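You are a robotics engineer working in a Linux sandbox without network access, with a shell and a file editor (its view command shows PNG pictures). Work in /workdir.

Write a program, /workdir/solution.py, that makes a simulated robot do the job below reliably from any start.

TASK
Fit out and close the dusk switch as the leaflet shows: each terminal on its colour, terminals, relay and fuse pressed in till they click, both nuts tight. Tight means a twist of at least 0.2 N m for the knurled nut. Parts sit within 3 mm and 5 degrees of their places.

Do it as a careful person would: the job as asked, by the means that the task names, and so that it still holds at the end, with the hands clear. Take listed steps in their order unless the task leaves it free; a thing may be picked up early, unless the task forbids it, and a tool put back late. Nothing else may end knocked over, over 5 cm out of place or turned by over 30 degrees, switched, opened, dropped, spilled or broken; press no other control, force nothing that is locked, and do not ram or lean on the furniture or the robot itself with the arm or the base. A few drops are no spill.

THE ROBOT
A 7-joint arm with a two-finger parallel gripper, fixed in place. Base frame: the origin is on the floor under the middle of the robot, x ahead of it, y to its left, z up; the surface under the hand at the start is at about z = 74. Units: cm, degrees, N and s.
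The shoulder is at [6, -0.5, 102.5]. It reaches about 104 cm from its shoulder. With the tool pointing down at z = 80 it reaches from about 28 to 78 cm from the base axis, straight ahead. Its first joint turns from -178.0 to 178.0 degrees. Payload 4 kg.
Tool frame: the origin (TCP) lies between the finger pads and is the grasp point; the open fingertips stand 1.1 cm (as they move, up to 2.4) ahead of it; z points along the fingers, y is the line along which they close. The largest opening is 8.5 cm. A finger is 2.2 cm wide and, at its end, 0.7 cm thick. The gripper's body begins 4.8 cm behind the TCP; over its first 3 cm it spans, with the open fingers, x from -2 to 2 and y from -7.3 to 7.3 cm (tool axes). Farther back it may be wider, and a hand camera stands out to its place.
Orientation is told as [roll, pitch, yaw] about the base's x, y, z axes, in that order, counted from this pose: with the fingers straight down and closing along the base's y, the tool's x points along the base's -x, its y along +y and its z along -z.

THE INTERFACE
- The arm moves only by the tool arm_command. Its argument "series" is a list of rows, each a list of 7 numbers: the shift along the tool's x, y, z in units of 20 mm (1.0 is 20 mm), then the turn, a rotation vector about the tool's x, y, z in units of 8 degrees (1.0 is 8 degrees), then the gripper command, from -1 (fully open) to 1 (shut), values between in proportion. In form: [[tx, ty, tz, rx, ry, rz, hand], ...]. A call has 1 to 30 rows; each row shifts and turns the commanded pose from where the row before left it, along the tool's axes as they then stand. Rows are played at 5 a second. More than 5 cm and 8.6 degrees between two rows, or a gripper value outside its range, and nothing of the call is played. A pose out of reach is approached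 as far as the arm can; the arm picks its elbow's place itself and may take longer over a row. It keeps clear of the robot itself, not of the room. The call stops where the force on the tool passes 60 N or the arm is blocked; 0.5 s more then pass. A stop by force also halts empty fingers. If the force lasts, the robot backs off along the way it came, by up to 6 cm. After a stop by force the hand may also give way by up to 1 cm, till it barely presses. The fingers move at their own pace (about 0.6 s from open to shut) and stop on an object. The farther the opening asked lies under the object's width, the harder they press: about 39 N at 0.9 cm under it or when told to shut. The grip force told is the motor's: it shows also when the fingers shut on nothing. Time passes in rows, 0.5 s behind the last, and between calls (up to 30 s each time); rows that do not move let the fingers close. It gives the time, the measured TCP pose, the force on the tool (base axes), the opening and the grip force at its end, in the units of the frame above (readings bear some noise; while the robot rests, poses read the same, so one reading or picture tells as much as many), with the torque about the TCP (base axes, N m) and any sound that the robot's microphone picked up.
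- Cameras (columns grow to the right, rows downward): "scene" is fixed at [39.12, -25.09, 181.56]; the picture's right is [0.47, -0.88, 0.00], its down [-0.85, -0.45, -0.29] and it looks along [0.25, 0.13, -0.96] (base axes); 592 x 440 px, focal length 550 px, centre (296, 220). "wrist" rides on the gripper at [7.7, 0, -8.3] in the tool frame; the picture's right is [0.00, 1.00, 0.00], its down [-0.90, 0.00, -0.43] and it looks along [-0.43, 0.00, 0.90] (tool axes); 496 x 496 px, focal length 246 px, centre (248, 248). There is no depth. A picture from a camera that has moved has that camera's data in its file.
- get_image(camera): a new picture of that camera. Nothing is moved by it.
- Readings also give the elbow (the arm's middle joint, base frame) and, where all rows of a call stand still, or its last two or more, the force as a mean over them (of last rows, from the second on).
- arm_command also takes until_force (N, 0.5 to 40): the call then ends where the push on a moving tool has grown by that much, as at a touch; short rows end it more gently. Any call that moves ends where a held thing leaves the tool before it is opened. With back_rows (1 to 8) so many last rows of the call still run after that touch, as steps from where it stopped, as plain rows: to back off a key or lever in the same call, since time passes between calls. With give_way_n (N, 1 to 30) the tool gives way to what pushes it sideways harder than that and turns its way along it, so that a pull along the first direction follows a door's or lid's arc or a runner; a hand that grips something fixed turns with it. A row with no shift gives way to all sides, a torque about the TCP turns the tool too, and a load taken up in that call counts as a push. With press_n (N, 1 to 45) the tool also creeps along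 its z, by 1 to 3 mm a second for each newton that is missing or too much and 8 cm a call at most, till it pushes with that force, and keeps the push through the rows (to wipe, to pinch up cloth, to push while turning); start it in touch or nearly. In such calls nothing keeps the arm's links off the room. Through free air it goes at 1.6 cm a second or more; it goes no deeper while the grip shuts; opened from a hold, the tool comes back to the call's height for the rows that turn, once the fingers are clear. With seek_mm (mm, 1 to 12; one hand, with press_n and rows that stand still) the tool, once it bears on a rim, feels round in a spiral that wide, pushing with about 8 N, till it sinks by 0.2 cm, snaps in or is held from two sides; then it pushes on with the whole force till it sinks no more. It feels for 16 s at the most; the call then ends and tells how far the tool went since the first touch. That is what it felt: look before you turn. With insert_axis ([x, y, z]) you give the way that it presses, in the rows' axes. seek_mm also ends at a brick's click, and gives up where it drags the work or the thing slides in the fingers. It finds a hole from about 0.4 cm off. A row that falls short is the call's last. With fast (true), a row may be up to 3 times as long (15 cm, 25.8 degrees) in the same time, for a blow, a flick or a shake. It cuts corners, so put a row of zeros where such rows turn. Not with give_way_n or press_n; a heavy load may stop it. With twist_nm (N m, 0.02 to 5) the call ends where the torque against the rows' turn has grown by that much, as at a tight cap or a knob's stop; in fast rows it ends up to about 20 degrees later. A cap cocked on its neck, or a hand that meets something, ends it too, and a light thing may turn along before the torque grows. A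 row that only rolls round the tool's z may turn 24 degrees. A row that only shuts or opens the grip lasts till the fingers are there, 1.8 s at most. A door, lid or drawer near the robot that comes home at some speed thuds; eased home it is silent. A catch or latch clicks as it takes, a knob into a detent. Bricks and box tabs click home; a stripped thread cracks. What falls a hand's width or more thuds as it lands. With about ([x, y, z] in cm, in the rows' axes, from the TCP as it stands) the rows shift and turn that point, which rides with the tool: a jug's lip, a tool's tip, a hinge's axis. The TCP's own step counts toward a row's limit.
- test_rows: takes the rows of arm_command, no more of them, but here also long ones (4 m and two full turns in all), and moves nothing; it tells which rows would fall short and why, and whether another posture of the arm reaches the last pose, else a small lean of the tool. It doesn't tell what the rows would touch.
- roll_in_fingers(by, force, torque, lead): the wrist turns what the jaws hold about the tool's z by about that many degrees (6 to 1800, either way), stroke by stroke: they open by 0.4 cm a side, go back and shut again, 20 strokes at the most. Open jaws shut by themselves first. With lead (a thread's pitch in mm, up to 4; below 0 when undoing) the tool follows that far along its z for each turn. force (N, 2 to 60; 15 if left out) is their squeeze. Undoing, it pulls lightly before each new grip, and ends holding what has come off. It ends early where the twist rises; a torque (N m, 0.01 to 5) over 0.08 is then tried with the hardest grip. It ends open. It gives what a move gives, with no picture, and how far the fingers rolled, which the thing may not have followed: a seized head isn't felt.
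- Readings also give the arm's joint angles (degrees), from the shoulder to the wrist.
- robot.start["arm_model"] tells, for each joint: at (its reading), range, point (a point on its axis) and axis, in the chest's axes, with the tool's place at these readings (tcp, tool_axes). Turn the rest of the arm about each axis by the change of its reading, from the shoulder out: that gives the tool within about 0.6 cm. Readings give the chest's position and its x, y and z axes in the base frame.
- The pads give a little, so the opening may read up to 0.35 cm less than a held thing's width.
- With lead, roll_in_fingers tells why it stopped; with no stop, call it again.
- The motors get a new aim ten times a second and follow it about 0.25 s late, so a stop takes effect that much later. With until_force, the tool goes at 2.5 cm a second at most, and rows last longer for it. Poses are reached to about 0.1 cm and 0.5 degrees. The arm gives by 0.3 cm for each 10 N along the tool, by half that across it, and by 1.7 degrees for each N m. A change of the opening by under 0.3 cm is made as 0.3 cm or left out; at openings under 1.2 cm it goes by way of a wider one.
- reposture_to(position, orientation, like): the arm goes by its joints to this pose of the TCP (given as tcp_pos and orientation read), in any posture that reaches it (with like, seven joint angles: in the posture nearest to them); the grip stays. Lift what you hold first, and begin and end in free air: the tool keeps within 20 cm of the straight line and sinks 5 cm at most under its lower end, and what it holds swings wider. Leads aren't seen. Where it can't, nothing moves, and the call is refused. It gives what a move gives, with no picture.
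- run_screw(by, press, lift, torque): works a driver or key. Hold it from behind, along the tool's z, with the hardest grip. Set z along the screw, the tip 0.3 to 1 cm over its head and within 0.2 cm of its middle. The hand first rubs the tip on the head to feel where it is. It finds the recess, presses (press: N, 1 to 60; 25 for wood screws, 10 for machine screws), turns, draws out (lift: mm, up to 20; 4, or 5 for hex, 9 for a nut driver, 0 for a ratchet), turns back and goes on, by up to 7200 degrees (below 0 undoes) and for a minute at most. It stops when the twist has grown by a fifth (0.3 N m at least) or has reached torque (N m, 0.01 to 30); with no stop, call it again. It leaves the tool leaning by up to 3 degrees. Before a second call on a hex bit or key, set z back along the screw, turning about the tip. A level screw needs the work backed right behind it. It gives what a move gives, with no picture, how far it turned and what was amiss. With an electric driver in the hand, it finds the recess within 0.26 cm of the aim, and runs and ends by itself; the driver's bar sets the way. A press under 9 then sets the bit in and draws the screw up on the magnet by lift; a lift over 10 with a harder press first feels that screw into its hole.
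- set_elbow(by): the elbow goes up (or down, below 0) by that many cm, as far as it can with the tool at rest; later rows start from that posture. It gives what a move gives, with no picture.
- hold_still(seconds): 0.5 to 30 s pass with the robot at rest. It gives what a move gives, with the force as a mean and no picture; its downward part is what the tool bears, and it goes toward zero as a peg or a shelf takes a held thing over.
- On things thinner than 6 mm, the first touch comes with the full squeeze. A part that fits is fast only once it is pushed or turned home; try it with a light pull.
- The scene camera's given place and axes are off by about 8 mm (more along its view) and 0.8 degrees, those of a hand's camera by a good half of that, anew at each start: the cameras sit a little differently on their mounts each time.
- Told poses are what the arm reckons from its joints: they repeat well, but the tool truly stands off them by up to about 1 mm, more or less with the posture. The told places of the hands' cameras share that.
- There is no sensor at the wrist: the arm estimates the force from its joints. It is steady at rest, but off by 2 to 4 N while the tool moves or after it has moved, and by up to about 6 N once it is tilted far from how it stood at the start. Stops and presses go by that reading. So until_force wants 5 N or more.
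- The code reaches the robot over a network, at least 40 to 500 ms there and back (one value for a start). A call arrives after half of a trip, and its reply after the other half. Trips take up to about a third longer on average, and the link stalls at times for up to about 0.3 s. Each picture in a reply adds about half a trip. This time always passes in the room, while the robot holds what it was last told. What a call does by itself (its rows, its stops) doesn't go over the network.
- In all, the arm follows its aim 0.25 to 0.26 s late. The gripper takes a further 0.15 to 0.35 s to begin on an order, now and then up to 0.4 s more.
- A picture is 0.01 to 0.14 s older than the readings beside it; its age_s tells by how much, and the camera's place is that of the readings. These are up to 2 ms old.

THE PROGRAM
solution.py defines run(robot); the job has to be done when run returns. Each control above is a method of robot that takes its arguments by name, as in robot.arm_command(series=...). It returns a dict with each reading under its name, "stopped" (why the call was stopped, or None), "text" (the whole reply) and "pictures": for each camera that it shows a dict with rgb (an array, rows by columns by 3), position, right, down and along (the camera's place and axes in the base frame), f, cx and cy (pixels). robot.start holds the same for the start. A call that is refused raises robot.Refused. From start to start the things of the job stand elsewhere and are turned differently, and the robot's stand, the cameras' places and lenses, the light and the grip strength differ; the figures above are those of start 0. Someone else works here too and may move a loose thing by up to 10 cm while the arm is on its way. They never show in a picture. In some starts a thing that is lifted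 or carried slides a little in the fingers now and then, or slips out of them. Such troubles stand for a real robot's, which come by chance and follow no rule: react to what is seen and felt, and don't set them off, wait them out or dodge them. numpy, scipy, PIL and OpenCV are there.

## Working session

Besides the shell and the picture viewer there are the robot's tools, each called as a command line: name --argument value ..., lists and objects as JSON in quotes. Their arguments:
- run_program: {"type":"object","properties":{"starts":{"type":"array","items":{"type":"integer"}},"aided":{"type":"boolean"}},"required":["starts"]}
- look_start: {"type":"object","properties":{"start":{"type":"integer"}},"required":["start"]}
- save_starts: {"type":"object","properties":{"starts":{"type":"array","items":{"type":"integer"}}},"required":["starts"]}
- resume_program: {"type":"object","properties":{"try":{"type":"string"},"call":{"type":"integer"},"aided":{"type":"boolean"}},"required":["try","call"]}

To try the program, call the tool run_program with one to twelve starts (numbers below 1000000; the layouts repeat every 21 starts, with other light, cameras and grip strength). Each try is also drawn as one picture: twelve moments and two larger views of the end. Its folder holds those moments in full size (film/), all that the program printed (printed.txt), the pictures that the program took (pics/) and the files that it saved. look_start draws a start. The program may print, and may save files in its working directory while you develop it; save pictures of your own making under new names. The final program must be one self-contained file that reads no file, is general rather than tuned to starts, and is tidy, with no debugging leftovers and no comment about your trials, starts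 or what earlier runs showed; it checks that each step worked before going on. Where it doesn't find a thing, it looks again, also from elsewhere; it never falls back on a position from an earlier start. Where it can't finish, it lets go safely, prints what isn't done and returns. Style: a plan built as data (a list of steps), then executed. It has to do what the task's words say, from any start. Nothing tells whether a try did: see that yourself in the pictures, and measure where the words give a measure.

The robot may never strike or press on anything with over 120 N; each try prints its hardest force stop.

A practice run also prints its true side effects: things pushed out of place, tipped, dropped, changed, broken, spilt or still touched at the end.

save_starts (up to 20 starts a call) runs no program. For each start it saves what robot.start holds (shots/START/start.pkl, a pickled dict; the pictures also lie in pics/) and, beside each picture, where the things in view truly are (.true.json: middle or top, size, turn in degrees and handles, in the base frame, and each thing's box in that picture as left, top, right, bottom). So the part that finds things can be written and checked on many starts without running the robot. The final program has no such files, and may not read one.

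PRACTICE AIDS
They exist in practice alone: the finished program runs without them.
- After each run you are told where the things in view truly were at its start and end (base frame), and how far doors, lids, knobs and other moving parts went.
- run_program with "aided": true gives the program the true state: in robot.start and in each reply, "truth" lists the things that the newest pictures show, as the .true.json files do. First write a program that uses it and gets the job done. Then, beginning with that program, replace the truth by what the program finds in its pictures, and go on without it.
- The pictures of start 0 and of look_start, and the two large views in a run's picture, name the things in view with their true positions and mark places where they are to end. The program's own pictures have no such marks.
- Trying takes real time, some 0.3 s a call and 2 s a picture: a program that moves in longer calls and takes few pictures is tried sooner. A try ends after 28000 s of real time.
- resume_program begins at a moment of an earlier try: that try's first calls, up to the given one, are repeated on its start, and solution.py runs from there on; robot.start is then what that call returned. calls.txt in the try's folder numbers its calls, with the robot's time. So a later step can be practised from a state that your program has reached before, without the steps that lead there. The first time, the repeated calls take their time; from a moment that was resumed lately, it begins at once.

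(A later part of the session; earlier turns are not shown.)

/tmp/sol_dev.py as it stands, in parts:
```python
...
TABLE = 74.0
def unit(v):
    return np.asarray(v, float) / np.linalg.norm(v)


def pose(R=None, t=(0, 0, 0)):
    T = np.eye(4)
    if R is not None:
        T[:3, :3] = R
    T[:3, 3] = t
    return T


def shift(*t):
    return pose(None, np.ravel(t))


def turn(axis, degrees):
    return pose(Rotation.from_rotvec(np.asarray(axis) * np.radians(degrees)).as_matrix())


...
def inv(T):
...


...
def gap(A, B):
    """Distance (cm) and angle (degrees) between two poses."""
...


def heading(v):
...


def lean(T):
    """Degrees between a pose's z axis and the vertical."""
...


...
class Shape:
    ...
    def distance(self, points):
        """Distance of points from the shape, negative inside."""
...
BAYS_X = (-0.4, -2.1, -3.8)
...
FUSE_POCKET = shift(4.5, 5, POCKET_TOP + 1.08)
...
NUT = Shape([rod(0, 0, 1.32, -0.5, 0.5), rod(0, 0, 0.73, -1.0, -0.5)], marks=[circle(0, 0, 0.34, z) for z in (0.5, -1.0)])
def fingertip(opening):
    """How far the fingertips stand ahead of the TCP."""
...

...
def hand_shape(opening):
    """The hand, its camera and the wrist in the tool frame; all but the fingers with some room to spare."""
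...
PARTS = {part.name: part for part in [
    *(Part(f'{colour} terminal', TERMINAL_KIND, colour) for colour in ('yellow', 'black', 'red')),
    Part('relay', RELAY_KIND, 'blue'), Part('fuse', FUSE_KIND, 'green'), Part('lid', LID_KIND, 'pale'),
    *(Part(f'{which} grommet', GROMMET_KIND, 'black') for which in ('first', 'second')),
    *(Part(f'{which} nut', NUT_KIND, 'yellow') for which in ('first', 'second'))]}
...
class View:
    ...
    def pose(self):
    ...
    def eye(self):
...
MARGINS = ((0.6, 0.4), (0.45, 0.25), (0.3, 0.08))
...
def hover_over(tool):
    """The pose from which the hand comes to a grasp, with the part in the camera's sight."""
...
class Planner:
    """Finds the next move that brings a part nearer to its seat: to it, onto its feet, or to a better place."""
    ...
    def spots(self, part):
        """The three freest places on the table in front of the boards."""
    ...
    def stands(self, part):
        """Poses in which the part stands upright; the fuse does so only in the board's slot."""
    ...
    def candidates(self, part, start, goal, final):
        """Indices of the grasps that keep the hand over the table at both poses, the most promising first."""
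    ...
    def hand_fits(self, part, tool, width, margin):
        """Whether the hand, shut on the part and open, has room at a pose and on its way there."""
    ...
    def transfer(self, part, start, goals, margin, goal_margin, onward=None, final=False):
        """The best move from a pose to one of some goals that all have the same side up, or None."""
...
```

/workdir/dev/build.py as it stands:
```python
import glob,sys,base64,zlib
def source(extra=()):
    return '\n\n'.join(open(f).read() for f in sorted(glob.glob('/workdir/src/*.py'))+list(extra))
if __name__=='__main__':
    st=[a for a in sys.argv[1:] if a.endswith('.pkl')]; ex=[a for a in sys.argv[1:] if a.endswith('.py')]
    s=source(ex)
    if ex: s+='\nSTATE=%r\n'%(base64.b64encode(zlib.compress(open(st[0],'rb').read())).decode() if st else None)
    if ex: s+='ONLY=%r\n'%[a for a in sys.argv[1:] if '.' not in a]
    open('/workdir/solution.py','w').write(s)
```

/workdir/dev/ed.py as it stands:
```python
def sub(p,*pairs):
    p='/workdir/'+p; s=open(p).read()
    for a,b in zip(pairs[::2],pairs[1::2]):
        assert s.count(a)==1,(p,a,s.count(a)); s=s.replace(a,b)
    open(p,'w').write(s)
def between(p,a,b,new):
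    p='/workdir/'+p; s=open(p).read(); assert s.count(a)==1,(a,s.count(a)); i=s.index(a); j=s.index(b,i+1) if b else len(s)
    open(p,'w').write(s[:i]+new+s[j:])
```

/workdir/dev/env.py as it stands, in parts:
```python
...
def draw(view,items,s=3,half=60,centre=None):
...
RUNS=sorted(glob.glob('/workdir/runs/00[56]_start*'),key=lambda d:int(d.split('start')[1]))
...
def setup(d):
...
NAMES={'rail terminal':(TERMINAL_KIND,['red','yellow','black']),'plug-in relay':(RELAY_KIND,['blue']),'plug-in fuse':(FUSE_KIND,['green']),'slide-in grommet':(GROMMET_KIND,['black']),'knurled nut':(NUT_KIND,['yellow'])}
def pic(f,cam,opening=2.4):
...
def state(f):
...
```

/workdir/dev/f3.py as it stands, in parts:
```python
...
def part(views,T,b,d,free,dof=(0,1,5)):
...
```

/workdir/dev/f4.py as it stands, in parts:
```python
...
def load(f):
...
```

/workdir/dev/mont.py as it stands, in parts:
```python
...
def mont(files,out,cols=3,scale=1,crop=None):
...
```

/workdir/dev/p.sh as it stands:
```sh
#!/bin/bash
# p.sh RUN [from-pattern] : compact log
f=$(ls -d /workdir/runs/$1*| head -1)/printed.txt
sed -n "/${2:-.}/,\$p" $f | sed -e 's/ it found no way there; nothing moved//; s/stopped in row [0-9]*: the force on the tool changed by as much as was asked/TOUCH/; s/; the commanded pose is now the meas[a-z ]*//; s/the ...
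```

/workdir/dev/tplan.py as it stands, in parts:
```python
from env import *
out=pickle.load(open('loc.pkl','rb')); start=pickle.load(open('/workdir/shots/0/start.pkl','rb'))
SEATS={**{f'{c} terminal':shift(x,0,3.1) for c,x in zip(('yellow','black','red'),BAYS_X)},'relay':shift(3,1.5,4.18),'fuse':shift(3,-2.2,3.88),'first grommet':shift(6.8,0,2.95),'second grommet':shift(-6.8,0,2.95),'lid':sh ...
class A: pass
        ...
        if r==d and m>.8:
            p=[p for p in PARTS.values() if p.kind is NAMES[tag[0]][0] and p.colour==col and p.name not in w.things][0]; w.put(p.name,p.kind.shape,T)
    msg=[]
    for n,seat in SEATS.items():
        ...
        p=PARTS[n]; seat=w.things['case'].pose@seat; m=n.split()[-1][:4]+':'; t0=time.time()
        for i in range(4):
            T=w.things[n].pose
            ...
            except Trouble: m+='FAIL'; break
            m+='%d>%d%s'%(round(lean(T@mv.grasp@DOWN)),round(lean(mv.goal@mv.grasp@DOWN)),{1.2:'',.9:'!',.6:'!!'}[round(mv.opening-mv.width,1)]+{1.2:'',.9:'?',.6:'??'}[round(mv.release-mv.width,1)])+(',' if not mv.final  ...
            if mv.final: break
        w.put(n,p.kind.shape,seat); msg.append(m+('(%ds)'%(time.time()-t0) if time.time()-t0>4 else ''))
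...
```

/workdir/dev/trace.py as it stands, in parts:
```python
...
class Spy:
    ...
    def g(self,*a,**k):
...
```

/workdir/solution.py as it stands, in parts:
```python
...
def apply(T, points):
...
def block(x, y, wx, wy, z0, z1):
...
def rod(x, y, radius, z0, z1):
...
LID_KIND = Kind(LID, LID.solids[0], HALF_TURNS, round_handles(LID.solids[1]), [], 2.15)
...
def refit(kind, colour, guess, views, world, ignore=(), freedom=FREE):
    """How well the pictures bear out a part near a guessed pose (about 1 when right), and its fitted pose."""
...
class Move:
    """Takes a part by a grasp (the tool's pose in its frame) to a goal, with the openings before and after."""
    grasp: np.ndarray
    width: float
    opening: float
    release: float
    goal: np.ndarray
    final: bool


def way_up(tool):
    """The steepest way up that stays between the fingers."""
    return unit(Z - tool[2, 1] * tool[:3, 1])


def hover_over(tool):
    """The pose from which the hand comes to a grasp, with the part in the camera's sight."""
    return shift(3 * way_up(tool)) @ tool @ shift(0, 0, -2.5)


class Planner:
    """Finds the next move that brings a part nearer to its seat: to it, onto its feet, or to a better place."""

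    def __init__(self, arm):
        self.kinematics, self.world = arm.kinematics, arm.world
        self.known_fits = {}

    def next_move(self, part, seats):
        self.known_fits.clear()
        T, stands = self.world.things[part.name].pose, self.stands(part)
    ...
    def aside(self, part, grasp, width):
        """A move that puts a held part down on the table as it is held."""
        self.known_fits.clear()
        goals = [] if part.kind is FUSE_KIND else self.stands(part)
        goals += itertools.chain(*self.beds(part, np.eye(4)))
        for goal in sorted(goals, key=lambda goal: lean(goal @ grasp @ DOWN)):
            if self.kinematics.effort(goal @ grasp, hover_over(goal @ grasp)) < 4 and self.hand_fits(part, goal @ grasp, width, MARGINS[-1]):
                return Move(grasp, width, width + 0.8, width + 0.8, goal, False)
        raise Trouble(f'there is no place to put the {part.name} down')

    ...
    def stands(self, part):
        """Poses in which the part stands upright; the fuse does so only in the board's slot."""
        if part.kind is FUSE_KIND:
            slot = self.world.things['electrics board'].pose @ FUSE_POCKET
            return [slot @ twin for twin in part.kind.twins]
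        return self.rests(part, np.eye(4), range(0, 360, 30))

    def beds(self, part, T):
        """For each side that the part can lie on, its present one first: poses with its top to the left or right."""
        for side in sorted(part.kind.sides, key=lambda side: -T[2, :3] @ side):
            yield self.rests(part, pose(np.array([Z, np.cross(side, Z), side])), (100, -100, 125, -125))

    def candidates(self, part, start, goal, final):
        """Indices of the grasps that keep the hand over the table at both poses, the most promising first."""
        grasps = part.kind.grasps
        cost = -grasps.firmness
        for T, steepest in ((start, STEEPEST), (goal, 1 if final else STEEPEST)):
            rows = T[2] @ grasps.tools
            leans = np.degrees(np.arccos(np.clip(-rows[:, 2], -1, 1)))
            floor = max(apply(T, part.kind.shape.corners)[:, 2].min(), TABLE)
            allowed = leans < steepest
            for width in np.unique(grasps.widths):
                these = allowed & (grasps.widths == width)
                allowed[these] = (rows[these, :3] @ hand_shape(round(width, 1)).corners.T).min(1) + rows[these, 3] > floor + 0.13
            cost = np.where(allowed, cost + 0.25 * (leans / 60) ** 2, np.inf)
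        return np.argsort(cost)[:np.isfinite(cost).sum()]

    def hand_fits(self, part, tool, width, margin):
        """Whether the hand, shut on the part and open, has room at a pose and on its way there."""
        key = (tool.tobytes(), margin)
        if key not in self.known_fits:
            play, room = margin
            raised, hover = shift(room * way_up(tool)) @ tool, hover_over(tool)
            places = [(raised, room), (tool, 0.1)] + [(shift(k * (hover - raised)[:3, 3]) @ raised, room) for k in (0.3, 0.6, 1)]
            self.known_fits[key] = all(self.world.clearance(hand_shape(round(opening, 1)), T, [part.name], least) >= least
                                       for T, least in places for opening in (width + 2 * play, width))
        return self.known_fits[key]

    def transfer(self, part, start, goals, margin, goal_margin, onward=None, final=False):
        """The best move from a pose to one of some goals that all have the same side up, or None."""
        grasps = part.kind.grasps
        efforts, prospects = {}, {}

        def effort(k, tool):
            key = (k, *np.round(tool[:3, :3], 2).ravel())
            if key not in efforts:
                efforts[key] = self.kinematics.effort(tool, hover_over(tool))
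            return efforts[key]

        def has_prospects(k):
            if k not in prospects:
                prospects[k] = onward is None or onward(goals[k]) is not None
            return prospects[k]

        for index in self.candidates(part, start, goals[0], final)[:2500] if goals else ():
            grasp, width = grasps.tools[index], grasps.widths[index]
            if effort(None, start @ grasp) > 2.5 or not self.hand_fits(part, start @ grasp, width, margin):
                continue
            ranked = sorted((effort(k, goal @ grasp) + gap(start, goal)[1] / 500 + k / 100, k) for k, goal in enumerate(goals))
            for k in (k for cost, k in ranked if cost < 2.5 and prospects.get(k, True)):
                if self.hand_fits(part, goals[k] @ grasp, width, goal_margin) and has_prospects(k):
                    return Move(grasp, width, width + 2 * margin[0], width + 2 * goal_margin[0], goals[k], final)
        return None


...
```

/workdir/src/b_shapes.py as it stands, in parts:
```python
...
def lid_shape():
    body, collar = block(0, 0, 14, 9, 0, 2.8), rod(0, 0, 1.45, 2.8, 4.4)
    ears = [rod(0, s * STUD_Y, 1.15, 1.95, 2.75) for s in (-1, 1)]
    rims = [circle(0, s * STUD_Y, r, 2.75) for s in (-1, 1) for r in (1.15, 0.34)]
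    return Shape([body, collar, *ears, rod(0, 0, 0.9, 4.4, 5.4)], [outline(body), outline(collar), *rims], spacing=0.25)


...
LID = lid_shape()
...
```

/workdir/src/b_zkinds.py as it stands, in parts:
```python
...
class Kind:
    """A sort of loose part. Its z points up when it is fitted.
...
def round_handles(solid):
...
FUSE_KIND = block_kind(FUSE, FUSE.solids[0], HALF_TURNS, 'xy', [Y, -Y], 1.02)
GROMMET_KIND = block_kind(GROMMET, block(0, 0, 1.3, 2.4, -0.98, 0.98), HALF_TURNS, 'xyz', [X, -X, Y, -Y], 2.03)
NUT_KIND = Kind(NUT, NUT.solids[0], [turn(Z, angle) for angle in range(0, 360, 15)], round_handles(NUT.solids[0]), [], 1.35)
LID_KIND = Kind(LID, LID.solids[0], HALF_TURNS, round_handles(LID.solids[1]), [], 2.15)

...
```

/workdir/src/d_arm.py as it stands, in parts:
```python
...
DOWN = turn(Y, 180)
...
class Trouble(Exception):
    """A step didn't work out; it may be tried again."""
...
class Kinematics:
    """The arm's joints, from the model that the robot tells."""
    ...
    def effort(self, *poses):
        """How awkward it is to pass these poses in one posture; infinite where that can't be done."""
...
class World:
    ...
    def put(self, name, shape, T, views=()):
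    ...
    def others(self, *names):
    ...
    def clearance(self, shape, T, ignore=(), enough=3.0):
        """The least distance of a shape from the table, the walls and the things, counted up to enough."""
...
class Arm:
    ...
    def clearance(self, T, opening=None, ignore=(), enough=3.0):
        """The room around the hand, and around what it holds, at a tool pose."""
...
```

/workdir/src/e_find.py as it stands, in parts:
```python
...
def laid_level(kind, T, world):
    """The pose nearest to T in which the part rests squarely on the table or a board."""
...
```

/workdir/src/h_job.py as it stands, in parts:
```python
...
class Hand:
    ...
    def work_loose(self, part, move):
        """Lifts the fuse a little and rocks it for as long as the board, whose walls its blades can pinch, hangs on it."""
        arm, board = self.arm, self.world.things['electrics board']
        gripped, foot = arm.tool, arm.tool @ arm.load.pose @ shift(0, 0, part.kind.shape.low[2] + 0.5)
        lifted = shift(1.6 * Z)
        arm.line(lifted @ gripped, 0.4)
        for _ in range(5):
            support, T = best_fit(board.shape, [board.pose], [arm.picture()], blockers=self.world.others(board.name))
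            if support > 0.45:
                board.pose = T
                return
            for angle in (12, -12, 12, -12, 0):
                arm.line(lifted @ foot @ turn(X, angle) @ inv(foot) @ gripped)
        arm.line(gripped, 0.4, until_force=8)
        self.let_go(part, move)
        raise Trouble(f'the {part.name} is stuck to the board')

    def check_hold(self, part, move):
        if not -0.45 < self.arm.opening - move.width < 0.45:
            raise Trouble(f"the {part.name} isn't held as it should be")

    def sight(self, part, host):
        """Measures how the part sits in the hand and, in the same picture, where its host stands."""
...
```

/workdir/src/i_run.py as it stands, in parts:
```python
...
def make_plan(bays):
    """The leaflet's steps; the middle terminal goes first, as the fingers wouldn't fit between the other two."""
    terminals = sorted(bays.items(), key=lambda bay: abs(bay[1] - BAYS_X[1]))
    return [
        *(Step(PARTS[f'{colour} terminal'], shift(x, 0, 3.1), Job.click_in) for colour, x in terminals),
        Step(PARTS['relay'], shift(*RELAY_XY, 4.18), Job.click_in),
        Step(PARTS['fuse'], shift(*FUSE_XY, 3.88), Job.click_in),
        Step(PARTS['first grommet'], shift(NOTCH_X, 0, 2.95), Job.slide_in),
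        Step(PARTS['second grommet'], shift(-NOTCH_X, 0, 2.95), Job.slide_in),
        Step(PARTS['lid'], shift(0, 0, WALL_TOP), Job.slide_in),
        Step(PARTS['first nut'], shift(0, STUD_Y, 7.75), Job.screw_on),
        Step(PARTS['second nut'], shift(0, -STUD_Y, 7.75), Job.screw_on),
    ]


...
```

```bash
cd /workdir; W=420 dev/p.sh 018 | head -90
```

```text
#138 inspect lid m1.13/2 d[-0.06 0.02 0.03] lean0.0 true[-0. -0.1 0.02] tilt0
plan lid at[72.8 -45.6 74.88] lean0 w2.9/4.1/4.1 tilt 30>30 goal[33. 23.58 74.] lean0 0s
 hold 3.21 2.9 38.5
 hold 3.21 2.9 38.9
 #149 repo [33.43 24.52 85.35] F [1. 2. -2.] w 1.88 stopped: the held thing left the tool
Trouble: the arm didn't arrive: the held thing left the tool
#169 inspect lid m1.06/2 d[0.02 -0.15 0.02] lean0.0 true[0.04 -0.07 -0.01] tilt0
#175 inspect lid m1.07/2 d[-0.03 -0.01 0.01] lean0.0 true[0.06 -0.06 -0.02] tilt0
plan lid at[34.74 23.56 74.02] lean0 w2.9/4.1/4.1 tilt 0>0 goal[59.45 -12.42 78.08] lean0 FINAL 0s
 hold 3.21 2.9 38.8
 hold 3.21 2.9 38.8
#186 sight lid d[-0.06 0.03 -0.01] ry-0.0 e0.68 true[0. -0.08 0.11] tilt0/0
 #187 repo [41.29 20.27 87.17] F [-0. 3. -0.] w 1.88 stopped: the held thing left the tool
Trouble: the arm didn't arrive: the held thing left the tool
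#207 inspect lid m1.00/2 d[-0.01 -0.08 -0.04] lean0.0 true[0.05 -0.05 -0.01] tilt0
#213 inspect lid m1.06/2 d[-0.01 0. 0.02] lean0.0 true[0.06 -0.05 -0.03] tilt0
plan lid at[38.54 23.25 74.03] lean0 w2.9/4.1/4.1 tilt 0>0 goal[59.45 -12.42 78.08] lean0 FINAL 0s
 hold 3.21 2.9 38.7
 hold 3.21 2.9 38.5
#224 sight lid d[0.02 0.02 0.01] ry0.0 e0.70 true[0.06 -0.08 0.04] tilt1/0
 hold 3.21 2.9 38.6
#229 sight lid d[-0.02 -0.01 0.01] ry-0.0 e0.67 true[-0.03 -0.17 0.07] tilt0/0 host d[0.02 0.05 0.] -0.1
 hold 3.21 2.9 38.5
#233 sight lid d[0.03 0.02 -0.] ry-0.0 e0.67 true[0.05 -0.13 0.09] tilt0/0 host d[-0.03 0. 0.] 0.0
 goal tool [59.47 -12.37 83.51]
 #237 arm_ {'until_force': 8} [59.52 -12.4 83.49] F [1. 3. -2.] w 3.21 
 hold 3.21 2.9 38.9
 #238 arm_ [59.52 -12.4 83.5] F [1. 2. -1.] w 4.07 
 #239 arm_ [59.41 -12.38 89.06] F [-1. 1. -3.] w 4.07 
#245 inspect lid m0.95/2 d[-0.03 -0.02 -0.07] lean0.0 incase[0.02 0.06 3.91] yaw-179.9 true[0.02 -0.09 0.01] tilt0
== lid #245 clock 527 cpu 5
#252 inspect first nut m1.13/2 d[-0.03 0.04 -0.02] lean42.0 true[0.02 -0.08 -0.01] tilt42
plan first nut at[48.92 -28.61 75.29] lean42 w2.6/3.8/3.8 tilt 42>0 goal[64.38 -15.01 81.83] lean0 FINAL 0s
#266 sight first nut d[0.02 -0. 0.] ry0.1 e0.68 true[-0.04 -0.06 -0.] tilt42/42
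#272 sight first nut d[-0.01 -0.01 0.] ry0.5 e0.73 true[0.02 -0.03 -0.06] tilt1/1 host d[-0.02 -0.08 -0.01] 0.1
#278 sight first nut d[-0.03 -0.01 -0.] ry0.2 e0.80 true[-0.01 -0.04 -0.03] tilt1/0 host d[0. -0. -0.] -0.0
#281 sight first nut d[0.03 -0. 0.] ry0.1 e0.74 true[0.01 -0.09 -0.02] tilt1/0 host d[-0. -0. -0.01] -0.0
 goal tool [64.4 -15.1 83.75]
 #286 arm_ {'until_force': 8} [64.45 -15.11 84.55] F [-1. 1. 0.] w 2.52 TOUCH
 #287 roll {'by': 1800, 'force': 15, 'torque': 0.35, 'lead': 1.0} [64.44 -15.14 84.24] F [-1. 2. -1.] w 3.84 fingers rolled: 940.0 / strokes: 6
 #288 roll {'by': 1800, 'force': 15, 'torque': 0.35, 'lead': 1.0} [64.42 -15.14 83.94] F [-1. 2. -1.] w 3.84 fingers rolled: 890.0 / strokes: 6
 #289 roll {'by': 1800, 'force': 15, 'torque': 0.35, 'lead': 1.0} [64.47 -15.16 83.9] F [0. 2. -2.] w 3.84 fingers rolled: 361.0 / strokes: 5 / stopped: the twist at the wrist rose to the torque asked for
 #290 roll {'by': 1800, 'force': 15, 'torque': 0.35, 'lead': 1.0} [64.46 -15.17 83.91] F [2. 2. -1.] w 3.84 fingers rolled: 1.0 / strokes: 2 / stopped: the twist at the wrist rose to the torque asked for
 #291 arm_ [64.46 -15.17 83.91] F [2. 2. -1.] w 3.84 
 #292 arm_ [64.5 -15.16 89.45] F [0. 2. -1.] w 3.84 
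#299 inspect first nut m0.92/2 d[-0.04 0.07 -0.18] lean0.0 incase[-0.03 5.64 7.73] yaw-47.8 true[-0.01 -0.12 -0.04] tilt0
== first nut #299 clock 807 cpu 6
#306 inspect second nut m1.11/2 d[-0.03 0.03 -0.01] lean0.0 true[-0.01 -0.11 -0.04] tilt0
plan second nut at[58.51 -33.79 75.89] lean0 w2.6/3.8/3.8 tilt 0>0 goal[54.48 -9.83 81.81] lean0 FINAL 0s
#320 sight second nut d[-0.05 -0. -0.] ry0.2 e0.69 true[0.08 -0.09 0.02] tilt0/0
#325 sight second nut d[0.08 -0.01 0.] ry0.2 e0.76 true[0.05 -0.04 -0.03] tilt0/0 host d[-0.02 -0.06 0.01] -0.3
#331 sight second nut d[0. 0.01 0.] ry0.3 e0.77 true[0.04 -0.1 0.04] tilt0/1 host d[0.02 -0.02 0.] 0.0
#335 sight second nut d[-0.02 -0. -0.] ry-0.1 e0.76 true[0.01 -0.07 0.] tilt1/0 host d[0. 0.02 0.01] 0.0
#341 sight second nut d[0.01 -0.01 0.] ry0.1 e0.78 true[0.08 -0.07 0.06] tilt1/0 host d[-0.02 0.01 0.01] -0.0
 goal tool [54.47 -9.91 83.66]
 #346 arm_ {'until_force': 8} [54.48 -9.87 84.21] F [0. 1. 1.] w 2.56 TOUCH
 #347 roll {'by': 1800, 'force': 15, 'torque': 0.35, 'lead': 1.0} [54.49 -9.88 83.89] F [1. 3. -1.] w 3.84 fingers rolled: 1000.0 / strokes: 6
 #348 roll {'by': 1800, 'force': 15, 'torque': 0.35, 'lead': 1.0} [54.49 -9.91 83.77] F [-0. 2. -1.] w 3.84 fingers rolled: 720.0 / strokes: 5
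 #349 roll {'by': 1800, 'force': 15, 'torque': 0.35, 'lead': 1.0} [54.42 -9.9 83.63] F [1. 3. -2.] w 3.84 fingers rolled: 459.0 / strokes: 7 / stopped: the twist at the wrist rose to the torque asked for
 #350 roll {'by': 1800, 'force': 15, 'torque': 0.35, 'lead': 1.0} [54.4 -9.89 83.62] F [1. 3. -2.] w 3.84 fingers rolled: 1.0 / strokes: 2 / stopped: the twist at the wrist rose to the torque asked for
 #351 arm_ [54.4 -9.89 83.62] F [1. 3. -2.] w 3.84 
 #352 arm_ [54.41 -9.85 89.16] F [-1. 3. -2.] w 3.84 
#358 inspect second nut m0.96/2 d[0.07 0.1 -0.09] lean0.0 incase[-0.02 -5.63 7.62] yaw153.8 true[0.05 -0.08 0.04] tilt0
== second nut #358 clock 1093 cpu 8
fitted 3 calls 361 clock 1099.0 cpu 7.573380739
```

```bash
cd /workdir && for d in runs/006*; do echo $d $(stat -c %y $d/pics/000_scene.png | cut -c12-19) $(stat -c %y $d/calls.txt | cut -c12-19) $(tail -1 $d/calls.txt); done; stat -c %y runs/006_start1/solution.py runs/005_start0/calls.txt; cd dev; python3 - <<'EOF'
import sys; from ed import *
sub('src/b_shapes.py',"""    body, collar = block(0, 0, 14, 9, 0, 2.8), rod(0, 0, 1.45, 2.8, 4.4)""","""    body, collar = block(0, 0, 14, 9, 0, 2.8), rod(0, 0, 1.6, 2.8, 4.4)""")
EOF
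cat > t_.py <<'EOF'
from env import *
st,cam,w=state('../runs/007_start0/state_131.pkl')
V=[pic(f'../runs/017_start0/pics/{n}_wrist.png',cam,3.8) for n in (896,899,904)]
m,T=refit(LID_KIND,'pale',w.things['lid'].pose,V,w,['lid']); print(m,T[:3,3])
mont([draw(v,[(LID,T)],4,45,apply(T,4*Z)) for v in V],'/tmp/m.png',4)
EOF
python3 t_.py
```

```text
runs/006_start1 00:00:00 00:00:00 205 395.5 s arm_command
runs/006_start12 00:00:00 00:00:00 202 387.4 s arm_command
runs/006_start13 00:00:00 00:00:00 201 353.0 s arm_command
runs/006_start16 00:00:00 00:00:00 200 400.5 s arm_command
runs/006_start19 00:00:00 00:00:00 194 332.1 s arm_command
runs/006_start3 00:00:00 00:00:00 198 417.5 s arm_command
runs/006_start4 00:00:00 00:00:00 198 334.5 s arm_command
runs/006_start6 00:00:00 00:00:00 208 341.8 s arm_command
runs/006_start8 00:00:00 00:00:00 201 319.9 s arm_command
runs/006_start9 00:00:00 00:00:00 205 382.6 s arm_command
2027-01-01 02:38:19.871328962 +0000
1970-01-01 00:00:00.000000000 +0000
1.1182169914245605 [ 72.83 -45.58  74.88]
```

View /tmp/m.png

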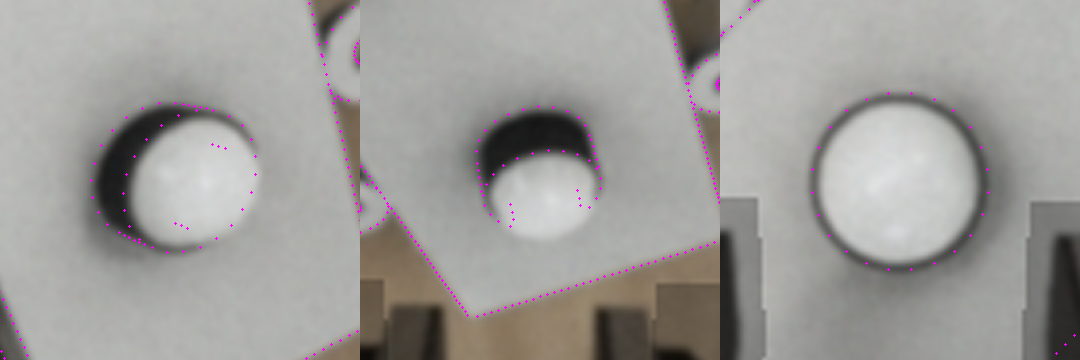

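```bash
cd /workdir/dev; python3 - <<'EOF'
import sys; from ed import *
sub('src/h_job.py',"move.width < 0.45:","move.width < 0.25:")
sub('dev/tplan.py',"            p=[p for p in PARTS.values() if p.kind is NAMES[tag[0]][0] and p.colour==col and p.name not in w.things][0]; w.put(p.name,p.kind.shape,T)",
"            p=[p for p in PARTS.values() if p.kind is NAMES[tag[0]][0] and p.colour==col and p.name not in w.things]\n            if p: w.put(p[0].name,p[0].kind.shape,T)",
"SEATS={**{f'{c} terminal':shift(x,0,3.1) for c,x in zip(('yellow','black','red'),BAYS_X)},","SEATS={s.part.name:s.seat for s in make_plan(dict(zip(('yellow','black','red'),BAYS_X)))} or {")
EOF
(python3 -u tplan.py 0,1,3,4,5,6 > /tmp/a.txt 2>&1 &  python3 -u tplan.py 8,9,12,13,16,19 > /tmp/b.txt 2>&1; wait); cat /tmp/a.txt /tmp/b.txt
```

```text
0 term:26>65,0>0 term:28>0,25>65,0>0 term:1>0,25>65,0>0 rela:30>60,0>0 fuse:0>0 grom:1>0,35>55,0>0?? grom:5>5,0>0?? lid:16>15,0>0 nut:42>0 nut:1>0
1 term:0>0,25>65,0>0 term:25>65,0>0 term:20>20,25>65,0>0 rela:50>45,0>0 fuse:FAIL grom:0>0?? grom:0>0?? lid:0>0 nut:12>30,0>0 nut:2>0
3 term:1>0,25>65,0>0 term:1>0,25>65,0>0 term:26>65,0>0 rela:FAIL fuse:61>30,0>0 grom:1>0?? grom:0>0,60>30,0>0?? lid:15>15,0>0 nut:19>30,0>0 nut:23>15,0>0
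4 term:14>40,25>65,0>0 term:45>45,0>0 rela:65>25,0>0 fuse:FAIL grom:0>0?? grom:FAIL lid:15>15,0>0 nut:2>0 nut:29>15,0>0
5 term:25>65,0>0 term:19>0,25>65,0>0 term:20>20,25>65,0>0 rela:10>10,35>55,0>0 fuse:1>0,60>30,0>0 grom:0>0?? grom:0>0?? lid:24>30,0>0 nut:FAIL nut:47>0
6 term:26>65,0>0 term:10>25,25>65,0>0 term:25>65,0>0 rela:30>60,0>0 fuse:FAIL grom:0>0?? grom:FAIL lid:0>0 nut:1>0 nut:1>0
8 term:20>20,25>65,0>0 term:26>65,0>0 term:22>30,25>65,0>0 rela:65>25,0>0 fuse:2>0,60>30,0>0 grom:0>0?? grom:FAIL lid:0>0 nut:2>0 nut:3>0
9 term:6>5,25>65,0>0 term:21>0,25>65,0>0 term:1>0,25>65,0>0 rela:FAIL fuse:60>30,0>0 grom:0>0?? grom:FAIL lid:15>15,0>0 nut:2>0 nut:1>0
12 term:51>15,0>0 term:1>0,25>65,0>0 term:25>65,0>0 rela:25>65,0>0 fuse:0>0,60>30,0>0 grom:0>0?? grom:FAIL lid:30>30,0>0 nut:2>0 nut:2>0
13 term:25>65,0>0 term:FAIL term:26>65,0>0 rela:30>60,0>0 fuse:0>0,60>30,0>0 grom:0>0?? grom:0>0?? lid:0>0 nut:3>0 nut:1>0
16 term:26>65,0>0 term:29>0,25>65,0>0 term:26>65,0>0 rela:25>65,0>0 fuse:1>0,60>30,0>0 grom:0>0,60>30,0>0?? grom:41>50,0>0?? lid:0>0 nut:13>15,0>0 nut:3>0
19 term:1>0,25>65,0>0 term:1>0,25>65,0>0 term:0>0,25>65,0>0 rela:35>55,0>0 fuse:0>0,60>30,0>0 grom:10>10,0>0?? grom:0>0?? lid:39>30,0>0 nut:29>30,0>0 nut:2>0
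```

```bash
cd /workdir/dev; cat > tplan2.py <<'EOF'
from env import *
out=pickle.load(open('loc.pkl','rb')); start=pickle.load(open('/workdir/shots/0/start.pkl','rb'))
SEATS={s.part.name:s.seat for s in make_plan(dict(zip(('yellow','black','red'),BAYS_X)))}
class A: pass
def world(s,upto):
    d=[d for d in RUNS if d.endswith('start%d'%s)][0]
    L,tr,cam,w=setup(d); a=A(); a.world=w; a.kinematics=Kinematics(start,w); pl=Planner(a)
    for (r,tag),(col,m,T) in out.items():
        if r==d and m>.8:
            p=[p for p in PARTS.values() if p.kind is NAMES[tag[0]][0] and p.colour==col and p.name not in w.things]
            if p: w.put(p[0].name,p[0].kind.shape,T)
    for n,seat in SEATS.items():
        if n==upto: break
        w.put(n,PARTS[n].kind.shape,w.things['case'].pose@seat)
    return w,pl,[w.things['case'].pose@SEATS[upto]@t for t in PARTS[upto].kind.twins]
if __name__=='__main__':
  for s,n in [(1,'fuse'),(4,'fuse'),(6,'fuse'),(3,'relay'),(9,'relay'),(4,'second grommet'),(6,'second grommet'),(8,'second grommet'),(9,'second grommet'),(12,'second grommet'),(5,'first nut'),(13,'yellow terminal')]:
    w,pl,seats=world(s,n); p=PARTS[n]; T=w.things[n].pose; g=p.kind.grasps
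    c=pl.candidates(p,T,T,False); e=[pl.kinematics.effort(T@g.tools[i],hover_over(T@g.tools[i])) for i in c[::5]]
    ok=[i for i,x in zip(c[::5],e) if x<2.5]
    print(s,n,T[:3,3],'up',T[2,:3],'cand',len(c)//5,'reach',len(ok),'fits',[sum(pl.hand_fits(p,T@g.tools[i],g.widths[i],m) for i in ok) for m in MARGINS],'seat',[any(pl.transfer(p,x,[x],m,m,final=True) for x in seats[:2]) for m in MARGINS],
      'stand->seat',[sum(pl.transfer(p,x,seats,m,MARGINS[-1],final=True) is not None for x in pl.stands(p)[:12]) for m in MARGINS[::2]], 'case yaw %.0f'%heading(w.things['case'].pose[:3,0]),seats[0][:2,3])
EOF
python3 tplan2.py
```

```text
1 fuse [73.13 30.23 75.39] up [-0.   -1.   -0.01] cand 17 reach 0 fits [0, 0, 0] seat [True, True, True] stand->seat [2, 2] case yaw -158 [62.3  -1.88]
4 fuse [70.58 33.13 74.42] up [-0.   -1.    0.02] cand 15 reach 8 fits [0, 0, 0] seat [True, True, True] stand->seat [2, 2] case yaw 91 [58.75  1.32]
6 fuse [55.25 13.77 75.45] up [ 0.02 -1.   -0.  ] cand 14 reach 14 fits [0, 0, 0] seat [True, True, True] stand->seat [2, 2] case yaw 8 [64.38 -5.47]
3 relay [79.58 11.13 75.92] up [-0.01  1.   -0.02] cand 339 reach 0 fits [0, 0, 0] seat [True, True, True] stand->seat [12, 12] case yaw -172 [ 60.6  -17.14]
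9 relay [82.61 17.31 75.95] up [ 0.  1. -0.] cand 336 reach 0 fits [0, 0, 0] seat [True, True, True] stand->seat [12, 12] case yaw -36 [ 67.07 -13.75]
4 second grommet [ 58.18 -23.82  75.89] up [-0.  0.  1.] cand 475 reach 402 fits [397, 397, 397] seat [False, False, False] stand->seat [0, 0] case yaw 91 [56.66 -8.51]
6 second grommet [ 42.53 -34.38  74.72] up [ 1.   -0.01 -0.01] cand 191 reach 186 fits [94, 130, 180] seat [False, False, False] stand->seat [0, 0] case yaw 8 [54.37 -4.58]
8 second grommet [ 68.67 -12.79  75.35] up [-0.01  0.46  0.89] cand 478 reach 419 fits [179, 188, 194] seat [False, False, False] stand->seat [0, 0] case yaw 158 [69.54 -2.37]
9 second grommet [ 55.55 -38.81  75.87] up [ 0.   -0.01  1.  ] cand 479 reach 373 fits [373, 373, 373] seat [False, False, False] stand->seat [0, 0] case yaw -36 [58.24 -9.25]
12 second grommet [ 62.51 -34.22  75.88] up [ 0. -0.  1.] cand 475 reach 320 fits [309, 310, 311] seat [False, False, False] stand->seat [0, 0] case yaw -67 [ 63.4  -12.49]
5 first nut [ 59.74 -40.98  75.37] up [0.78 0.22 0.58] cand 20 reach 11 fits [3, 3, 5] seat [True, True, True] stand->seat [12, 12] case yaw -148 [64.89 -9.46]
13 yellow terminal [49.14 15.82 75.49] up [-1.    0.   -0.01] cand 149 reach 141 fits [141, 141, 141] seat [True, True, True] stand->seat [12, 12] case yaw 42 [62.95 -0.05]
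```

```bash
cd /workdir && cat > src/g_plan.py <<'EOF'
# ----------------------------------------------------------------------------- choosing grasps
# Play on each side of the open fingers and room around the hand, the most generous first.
MARGINS = ((0.6, 0.4), (0.45, 0.25), (0.3, 0.12), (0.2, 0.08))
STEEPEST = 66
EASY = 2.5


@dataclass
class Move:
    """Takes a part by a grasp (the tool's pose in its frame) to a goal, with the openings before and after.

    A final move ends in the part's seat. A pinch holds the part anyhow, and only serves to fetch it.
    """
    grasp: np.ndarray
    width: float
    opening: float
    release: float
    goal: np.ndarray
    final: bool = False
    pinch: bool = False


def way_up(tool):
    """The steepest way up that stays between the fingers."""
    return unit(Z - tool[2, 1] * tool[:3, 1])


def hover_over(tool):
    """The pose from which the hand comes to a grasp, with the part in the camera's sight."""
    return shift(3 * way_up(tool)) @ tool @ shift(0, 0, -2.5)


def pinches(kind, T):
    """Tool poses that close on a part from any side, with their widths; the squarest and deepest first."""
    middle, found = apply(T, kind.body[:3]), []
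    points = apply(T, kind.shape.probes) - middle
    for yaw, roll, pitch in itertools.product(range(0, 360, 10), (0, -5, 5, -10, 10, -16, 16, -24, 24), (0, -20, 20, -40, 40)):
        aim = turn(Z, yaw) @ DOWN @ turn(X, roll) @ turn(Y, pitch)
        across, along = (points[np.abs(points @ aim[:3, 0]) < 1.3] @ aim[:3, 1:3]).T
        width, askew = np.ptp(across), np.arccos(min(1, np.abs(aim[:3, 1] @ T[:3, :3]).max()))
        first_touch = max(along[across < across.min() + 0.3].min(), along[across > across.max() - 0.3].min())
        for overlap in (1.2, 0.8, 0.55, 0.3):
            reach = shift(0, across.min() + width / 2, first_touch + overlap - fingertip(width))
            found.append((3 * askew - 0.6 * overlap + abs(pitch) / 100, shift(middle) @ aim @ reach, width))
    return [pinch[1:] for pinch in sorted(found, key=itemgetter(0))]


class Planner:
    """Finds the next move that brings a part nearer to its seat: to it, onto its feet, or to a better place."""

    def __init__(self, arm):
        self.kinematics, self.world = arm.kinematics, arm.world
        self.failed_grips = []
        self.known_fits, self.spots = {}, []

    def next_move(self, part, seats):
        T = self.world.things[part.name].pose
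        self.prepare(part, T)
        stands = self.stands(part)
        at_seat = next((margin for margin in MARGINS
                        if any(self.transfer(part, seat, [seat], margin, margin, final=True) for seat in seats[:2])), None)
        if not at_seat:
            raise Trouble(f"the hand has no room at the {part.name}'s place")
        for margin in MARGINS[:-1]:
            def seating(start):
                return self.transfer(part, start, seats, margin, at_seat, final=True)

            def standing(start):
                return self.transfer(part, start, stands, margin, margin, seating)

            moves = itertools.chain((way(T) for way in (seating, standing)),
                                    (self.transfer(part, T, beds, margin, margin, standing) for beds in self.beds(part, T)))
            if move := next(filter(None, moves), None):
                return move
        return self.fetch(part, T)

    def prepare(self, part, T):
        """Forgets what was worked out for an earlier state of the table, and chooses free spots near the part."""
        places = np.array([(x, self.world.middle[1] + y, TABLE) for x in range(33, 60, 3) for y in range(-39, 40, 3)])
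        clear = np.min([thing.shape.distance(apply(inv(thing.pose), places + Z)) for thing in self.world.others(part.name)], 0)
        merit = (np.minimum(clear - part.kind.shape.high[:2].max(), 8) - 0.03 * np.linalg.norm(places - T[:3, 3], axis=1)
                 - 0.2 * np.abs(np.linalg.norm(places[:, :2], axis=1) - 48))
        self.known_fits, self.spots = {}, []
        for spot in places[np.argsort(-merit)]:
            if len(self.spots) < 4 and all(np.linalg.norm(spot - other) > 9 for other in self.spots):
                self.spots.append(spot)

    def effort(self, tool):
        return self.kinematics.effort(shift(3 * Z) @ hover_over(tool), tool)

    def put_down(self, part, goals, grasp, width):
        """The goal at which the hand can most easily let go of a part held by that grasp, or None."""
        ranked = sorted((self.effort(goal @ grasp) + (lean(goal @ grasp @ DOWN) / 45) ** 2 + k / 100, k) for k, goal in enumerate(goals))
        return next((goals[k] for cost, k in ranked if cost < 2 * EASY and self.hand_fits(part, goals[k] @ grasp, width, MARGINS[2])), None)

    def fetch(self, part, T):
        """A move that pinches a part which can't be grasped squarely, and puts it down at a free spot as it lies."""
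        goals = self.rests(part, pose(T[:3, :3]), range(0, 360, 30))
        for (tool, width), margin in ((pinch, margin) for margin in MARGINS[1::2] for pinch in pinches(part.kind, T)):
            if self.can_grip(part, tool, width, margin):
                goal = self.put_down(part, goals, inv(T) @ tool, width)
                if goal is not None:
                    return Move(inv(T) @ tool, width, width + 2 * margin[0], width + 0.6, goal, pinch=True)
        raise Trouble(f'there is no way to grip the {part.name}')

    def aside(self, part, T, grasp, width):
        """A move that puts a held part down on the table, on whichever side suits the hand."""
        self.prepare(part, T)
        goals = [] if part.kind is FUSE_KIND else self.stands(part)
        goals += [*itertools.chain(*self.beds(part, T)), *self.rests(part, pose(T[:3, :3]), range(0, 360, 45))]
        goal = self.put_down(part, goals, grasp, width)
        if goal is None:
            raise Trouble(f'there is no place to put the {part.name} down')
        return Move(grasp, width, width + 0.6, width + 0.6, goal, pinch=True)

    def rests(self, part, stance, yaws):
        """Poses in which the part rests on the free spots, turned by yaws from the robot's line of sight."""
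        height = -apply(stance, part.kind.shape.corners)[:, 2].min()
        poses = [shift(spot + height * Z) @ turn(Z, heading(spot) + yaw) @ stance for spot in self.spots for yaw in yaws]
        return [T for T in poses if self.world.clearance(part.kind.shape, shift(Z) @ T, [part.name]) > 0.9]

    def stands(self, part):
        """Poses in which the part stands upright; the fuse does so only in the board's slot."""
        if part.kind is FUSE_KIND:
            board = self.world.things.get('electrics board')
            return [board.pose @ FUSE_POCKET @ twin for twin in part.kind.twins] if board else []
        return self.rests(part, np.eye(4), range(0, 360, 30))

    def beds(self, part, T):
        """For each side that the part can lie on, its present one first: poses with its top to the left or right."""
        for side in sorted(part.kind.sides, key=lambda side: -T[2, :3] @ side):
            top = unit(Z - side[2] * side)
            yield self.rests(part, pose(np.array([top, np.cross(side, top), side])), (100, -100, 125, -125, 75, -75))

    def candidates(self, part, start, goal, final):
        """Indices of the grasps that keep the hand over the table at both poses, the most promising first."""
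        grasps = part.kind.grasps
        cost = -grasps.firmness
        for T, steepest in ((start, STEEPEST), (goal, 1 if final else STEEPEST)):
            rows = T[2] @ grasps.tools
            leans = np.degrees(np.arccos(np.clip(-rows[:, 2], -1, 1)))
            floor = max(apply(T, part.kind.shape.corners)[:, 2].min(), TABLE)
            allowed = leans < steepest
            for width in np.unique(grasps.widths):
                these = allowed & (grasps.widths == width)
                allowed[these] = (rows[these, :3] @ hand_shape(round(width, 1)).corners.T).min(1) + rows[these, 3] > floor + 0.13
            cost = np.where(allowed, cost + 0.25 * (leans / 60) ** 2, np.inf)
        return np.argsort(cost)[:np.isfinite(cost).sum()]

    def hand_fits(self, part, tool, width, margin):
        """Whether the hand, shut on the part and open, has room at a pose and on its way there."""
        key = (tool.tobytes(), margin)
        if key not in self.known_fits:
            play, room = margin
            raised, hover = shift(room * way_up(tool)) @ tool, hover_over(tool)
            places = [(raised, room), (tool, 0.08)] + [(shift(k * (hover - raised)[:3, 3]) @ raised, room) for k in (0.3, 0.6, 1)]
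            self.known_fits[key] = all(self.world.clearance(hand_shape(round(opening, 1)), T, [part.name], least) >= least
                                       for T, least in places for opening in (width + 2 * play, width))
        return self.known_fits[key]

    def can_grip(self, part, tool, width, margin):
        return (not any(np.less(gap(tool, failed), (1, 12)).all() for failed in self.failed_grips)
                and self.effort(tool) < EASY and self.hand_fits(part, tool, width, margin))

    def transfer(self, part, start, goals, margin, goal_margin, onward=None, final=False):
        """The best move from a pose to one of some goals that all have the same side up, or None."""
        grasps = part.kind.grasps
        efforts, prospects = {}, {}

        def effort(k, tool):
            key = (k, *np.round(tool[:3, :3], 2).ravel())
            if key not in efforts:
                efforts[key] = self.effort(tool)
            return efforts[key]

        def has_prospects(k):
            if k not in prospects:
                prospects[k] = onward is None or onward(goals[k]) is not None
            return prospects[k]

        for index in self.candidates(part, start, goals[0], final)[:2500] if goals else ():
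            grasp, width = grasps.tools[index], grasps.widths[index]
            if effort(None, start @ grasp) > EASY or not self.can_grip(part, start @ grasp, width, margin):
                continue
            ranked = sorted((effort(k, goal @ grasp) + gap(start, goal)[1] / 500 + k / 100, k) for k, goal in enumerate(goals))
            for k in (k for cost, k in ranked if cost < EASY + 0.5 and prospects.get(k, True)):
                if self.hand_fits(part, goals[k] @ grasp, width, goal_margin) and has_prospects(k):
                    return Move(grasp, width, width + 2 * margin[0], width + 2 * goal_margin[0], goals[k], final)
        return None
EOF
cd dev; python3 - <<'EOF'
from ed import *
sub('src/b_zkinds.py',"NUT_KIND = Kind(NUT, NUT.solids[0], [turn(Z, angle) for angle in range(0, 360, 15)], round_handles(NUT.solids[0]), [], 1.35)",
"""NUT_KIND = Kind(NUT, NUT.solids[0], [turn(Z, angle) for angle in range(0, 360, 15)], round_handles(NUT.solids[0]),
                [apply(turn(Z, angle) @ turn(Y, 55), Z) for angle in range(0, 360, 30)], 1.35)""")
sub('dev/tplan.py',"m+='%d>%d%s'%(","m+='P'*mv.pinch+'%d>%d%s'%(","{1.2:'',.9:'!',.6:'!!'}","{1.2:'',.9:'!',.6:'!!',.4:'!!!'}","{1.2:'',.9:'?',.6:'??'}","{1.2:'',.9:'?',.6:'??',.4:'???'}",
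"w.put(n,p.kind.shape,mv.goal)\n","w.put(n,p.kind.shape,laid_level(p.kind,mv.goal,w) if mv.pinch else mv.goal)\n","range(4)","range(5)")
EOF
(python3 -u tplan.py 0,1,3,4,5,6 > /tmp/a.txt 2>&1 &  python3 -u tplan.py 8,9,12,13,16,19 > /tmp/b.txt 2>&1; wait); cat /tmp/a.txt /tmp/b.txt
```

```text
0 term:26>65,0>0 term:28>0,25>65,0>0 term:1>0,25>65,0>0(4s) rela:30>60,0>0 fuse:0>0 grom:1>0,35>55,0>0??(4s) grom:5>5,0>0??? lid:30>30,0>0 nut:42>0 nut:1>0
1 term:0>0,25>65,0>0 term:25>65,0>0 term:20>20,25>65,0>0(4s) rela:34>65,0>0 fuse:P20>20!??,0>0,60>30,0>0(4s) grom:0>0?? grom:0>0??? lid:0>0 nut:18>30,0>0 nut:2>0
3 term:1>0,25>65,0>0 term:1>0,25>65,0>0 term:26>65,0>0 rela:P5>5!??,30>60,0>0 fuse:61>30,0>0 grom:1>0?? grom:0>0,60>30,0>0???(5s) lid:15>15,0>0 nut:19>30,0>0 nut:23>15,0>0
4 term:14>40,25>65,0>0 term:45>45,0>0 rela:65>25,0>0 fuse:P20>20!??,0>0,60>30,0>0 grom:0>0?? grom:0>0??? lid:15>15,0>0 nut:2>0 nut:29>15,0>0
5 term:25>65,0>0 term:19>0,25>65,0>0 term:20>20,25>65,0>0 rela:10>10,35>55,0>0 fuse:1>0,60>30,0>0 grom:0>0?? grom:0>0??? lid:24>30,0>0 nut:14>10,55>0 nut:47>0
6 term:26>65,0>0 term:10>25,25>65,0>0 term:25>65,0>0 rela:65>25,0>0 fuse:P0>0!??,0>0,60>30,0>0(4s) grom:0>0?? grom:50>40,0>0??? lid:0>0 nut:1>0 nut:1>0
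8 term:20>20,25>65,0>0 term:26>65,0>0 term:22>30,25>65,0>0 rela:65>25,0>0 fuse:2>0,60>30,0>0 grom:0>0?? grom:27>0??? lid:0>0 nut:2>0 nut:3>0
9 term:5>5,25>65,0>0 term:21>0,25>65,0>0 term:1>0,25>65,0>0(4s) rela:P20>20!??,0>0,30>60,0>0 fuse:60>30,0>0 grom:0>0?? grom:0>0??? lid:15>15,0>0 nut:2>0 nut:1>0
12 term:51>15,0>0 term:1>0,25>65,0>0 term:25>65,0>0 rela:25>65,0>0 fuse:0>0,60>30,0>0 grom:0>0?? grom:0>0??? lid:30>30,0>0 nut:2>0 nut:2>0
13 term:25>65,0>0 term:P0>0!??,25>65,0>0 term:26>65,0>0 rela:30>60,0>0 fuse:0>0,60>30,0>0 grom:0>0?? grom:0>0??? lid:0>0 nut:3>0 nut:1>0
16 term:26>65,0>0 term:29>0,25>65,0>0 term:26>65,0>0 rela:25>65,0>0 fuse:1>0,60>30,0>0 grom:0>0,60>30,0>0?? grom:41>50,0>0??? lid:0>0 nut:13>15,0>0 nut:3>0
19 term:1>0,25>65,0>0 term:1>0,25>65,0>0 term:0>0,25>65,0>0(4s) rela:35>55,0>0 fuse:0>0,60>30,0>0 grom:15>15,0>0?? grom:0>0??? lid:39>30,0>0 nut:29>30,0>0 nut:2>0
```

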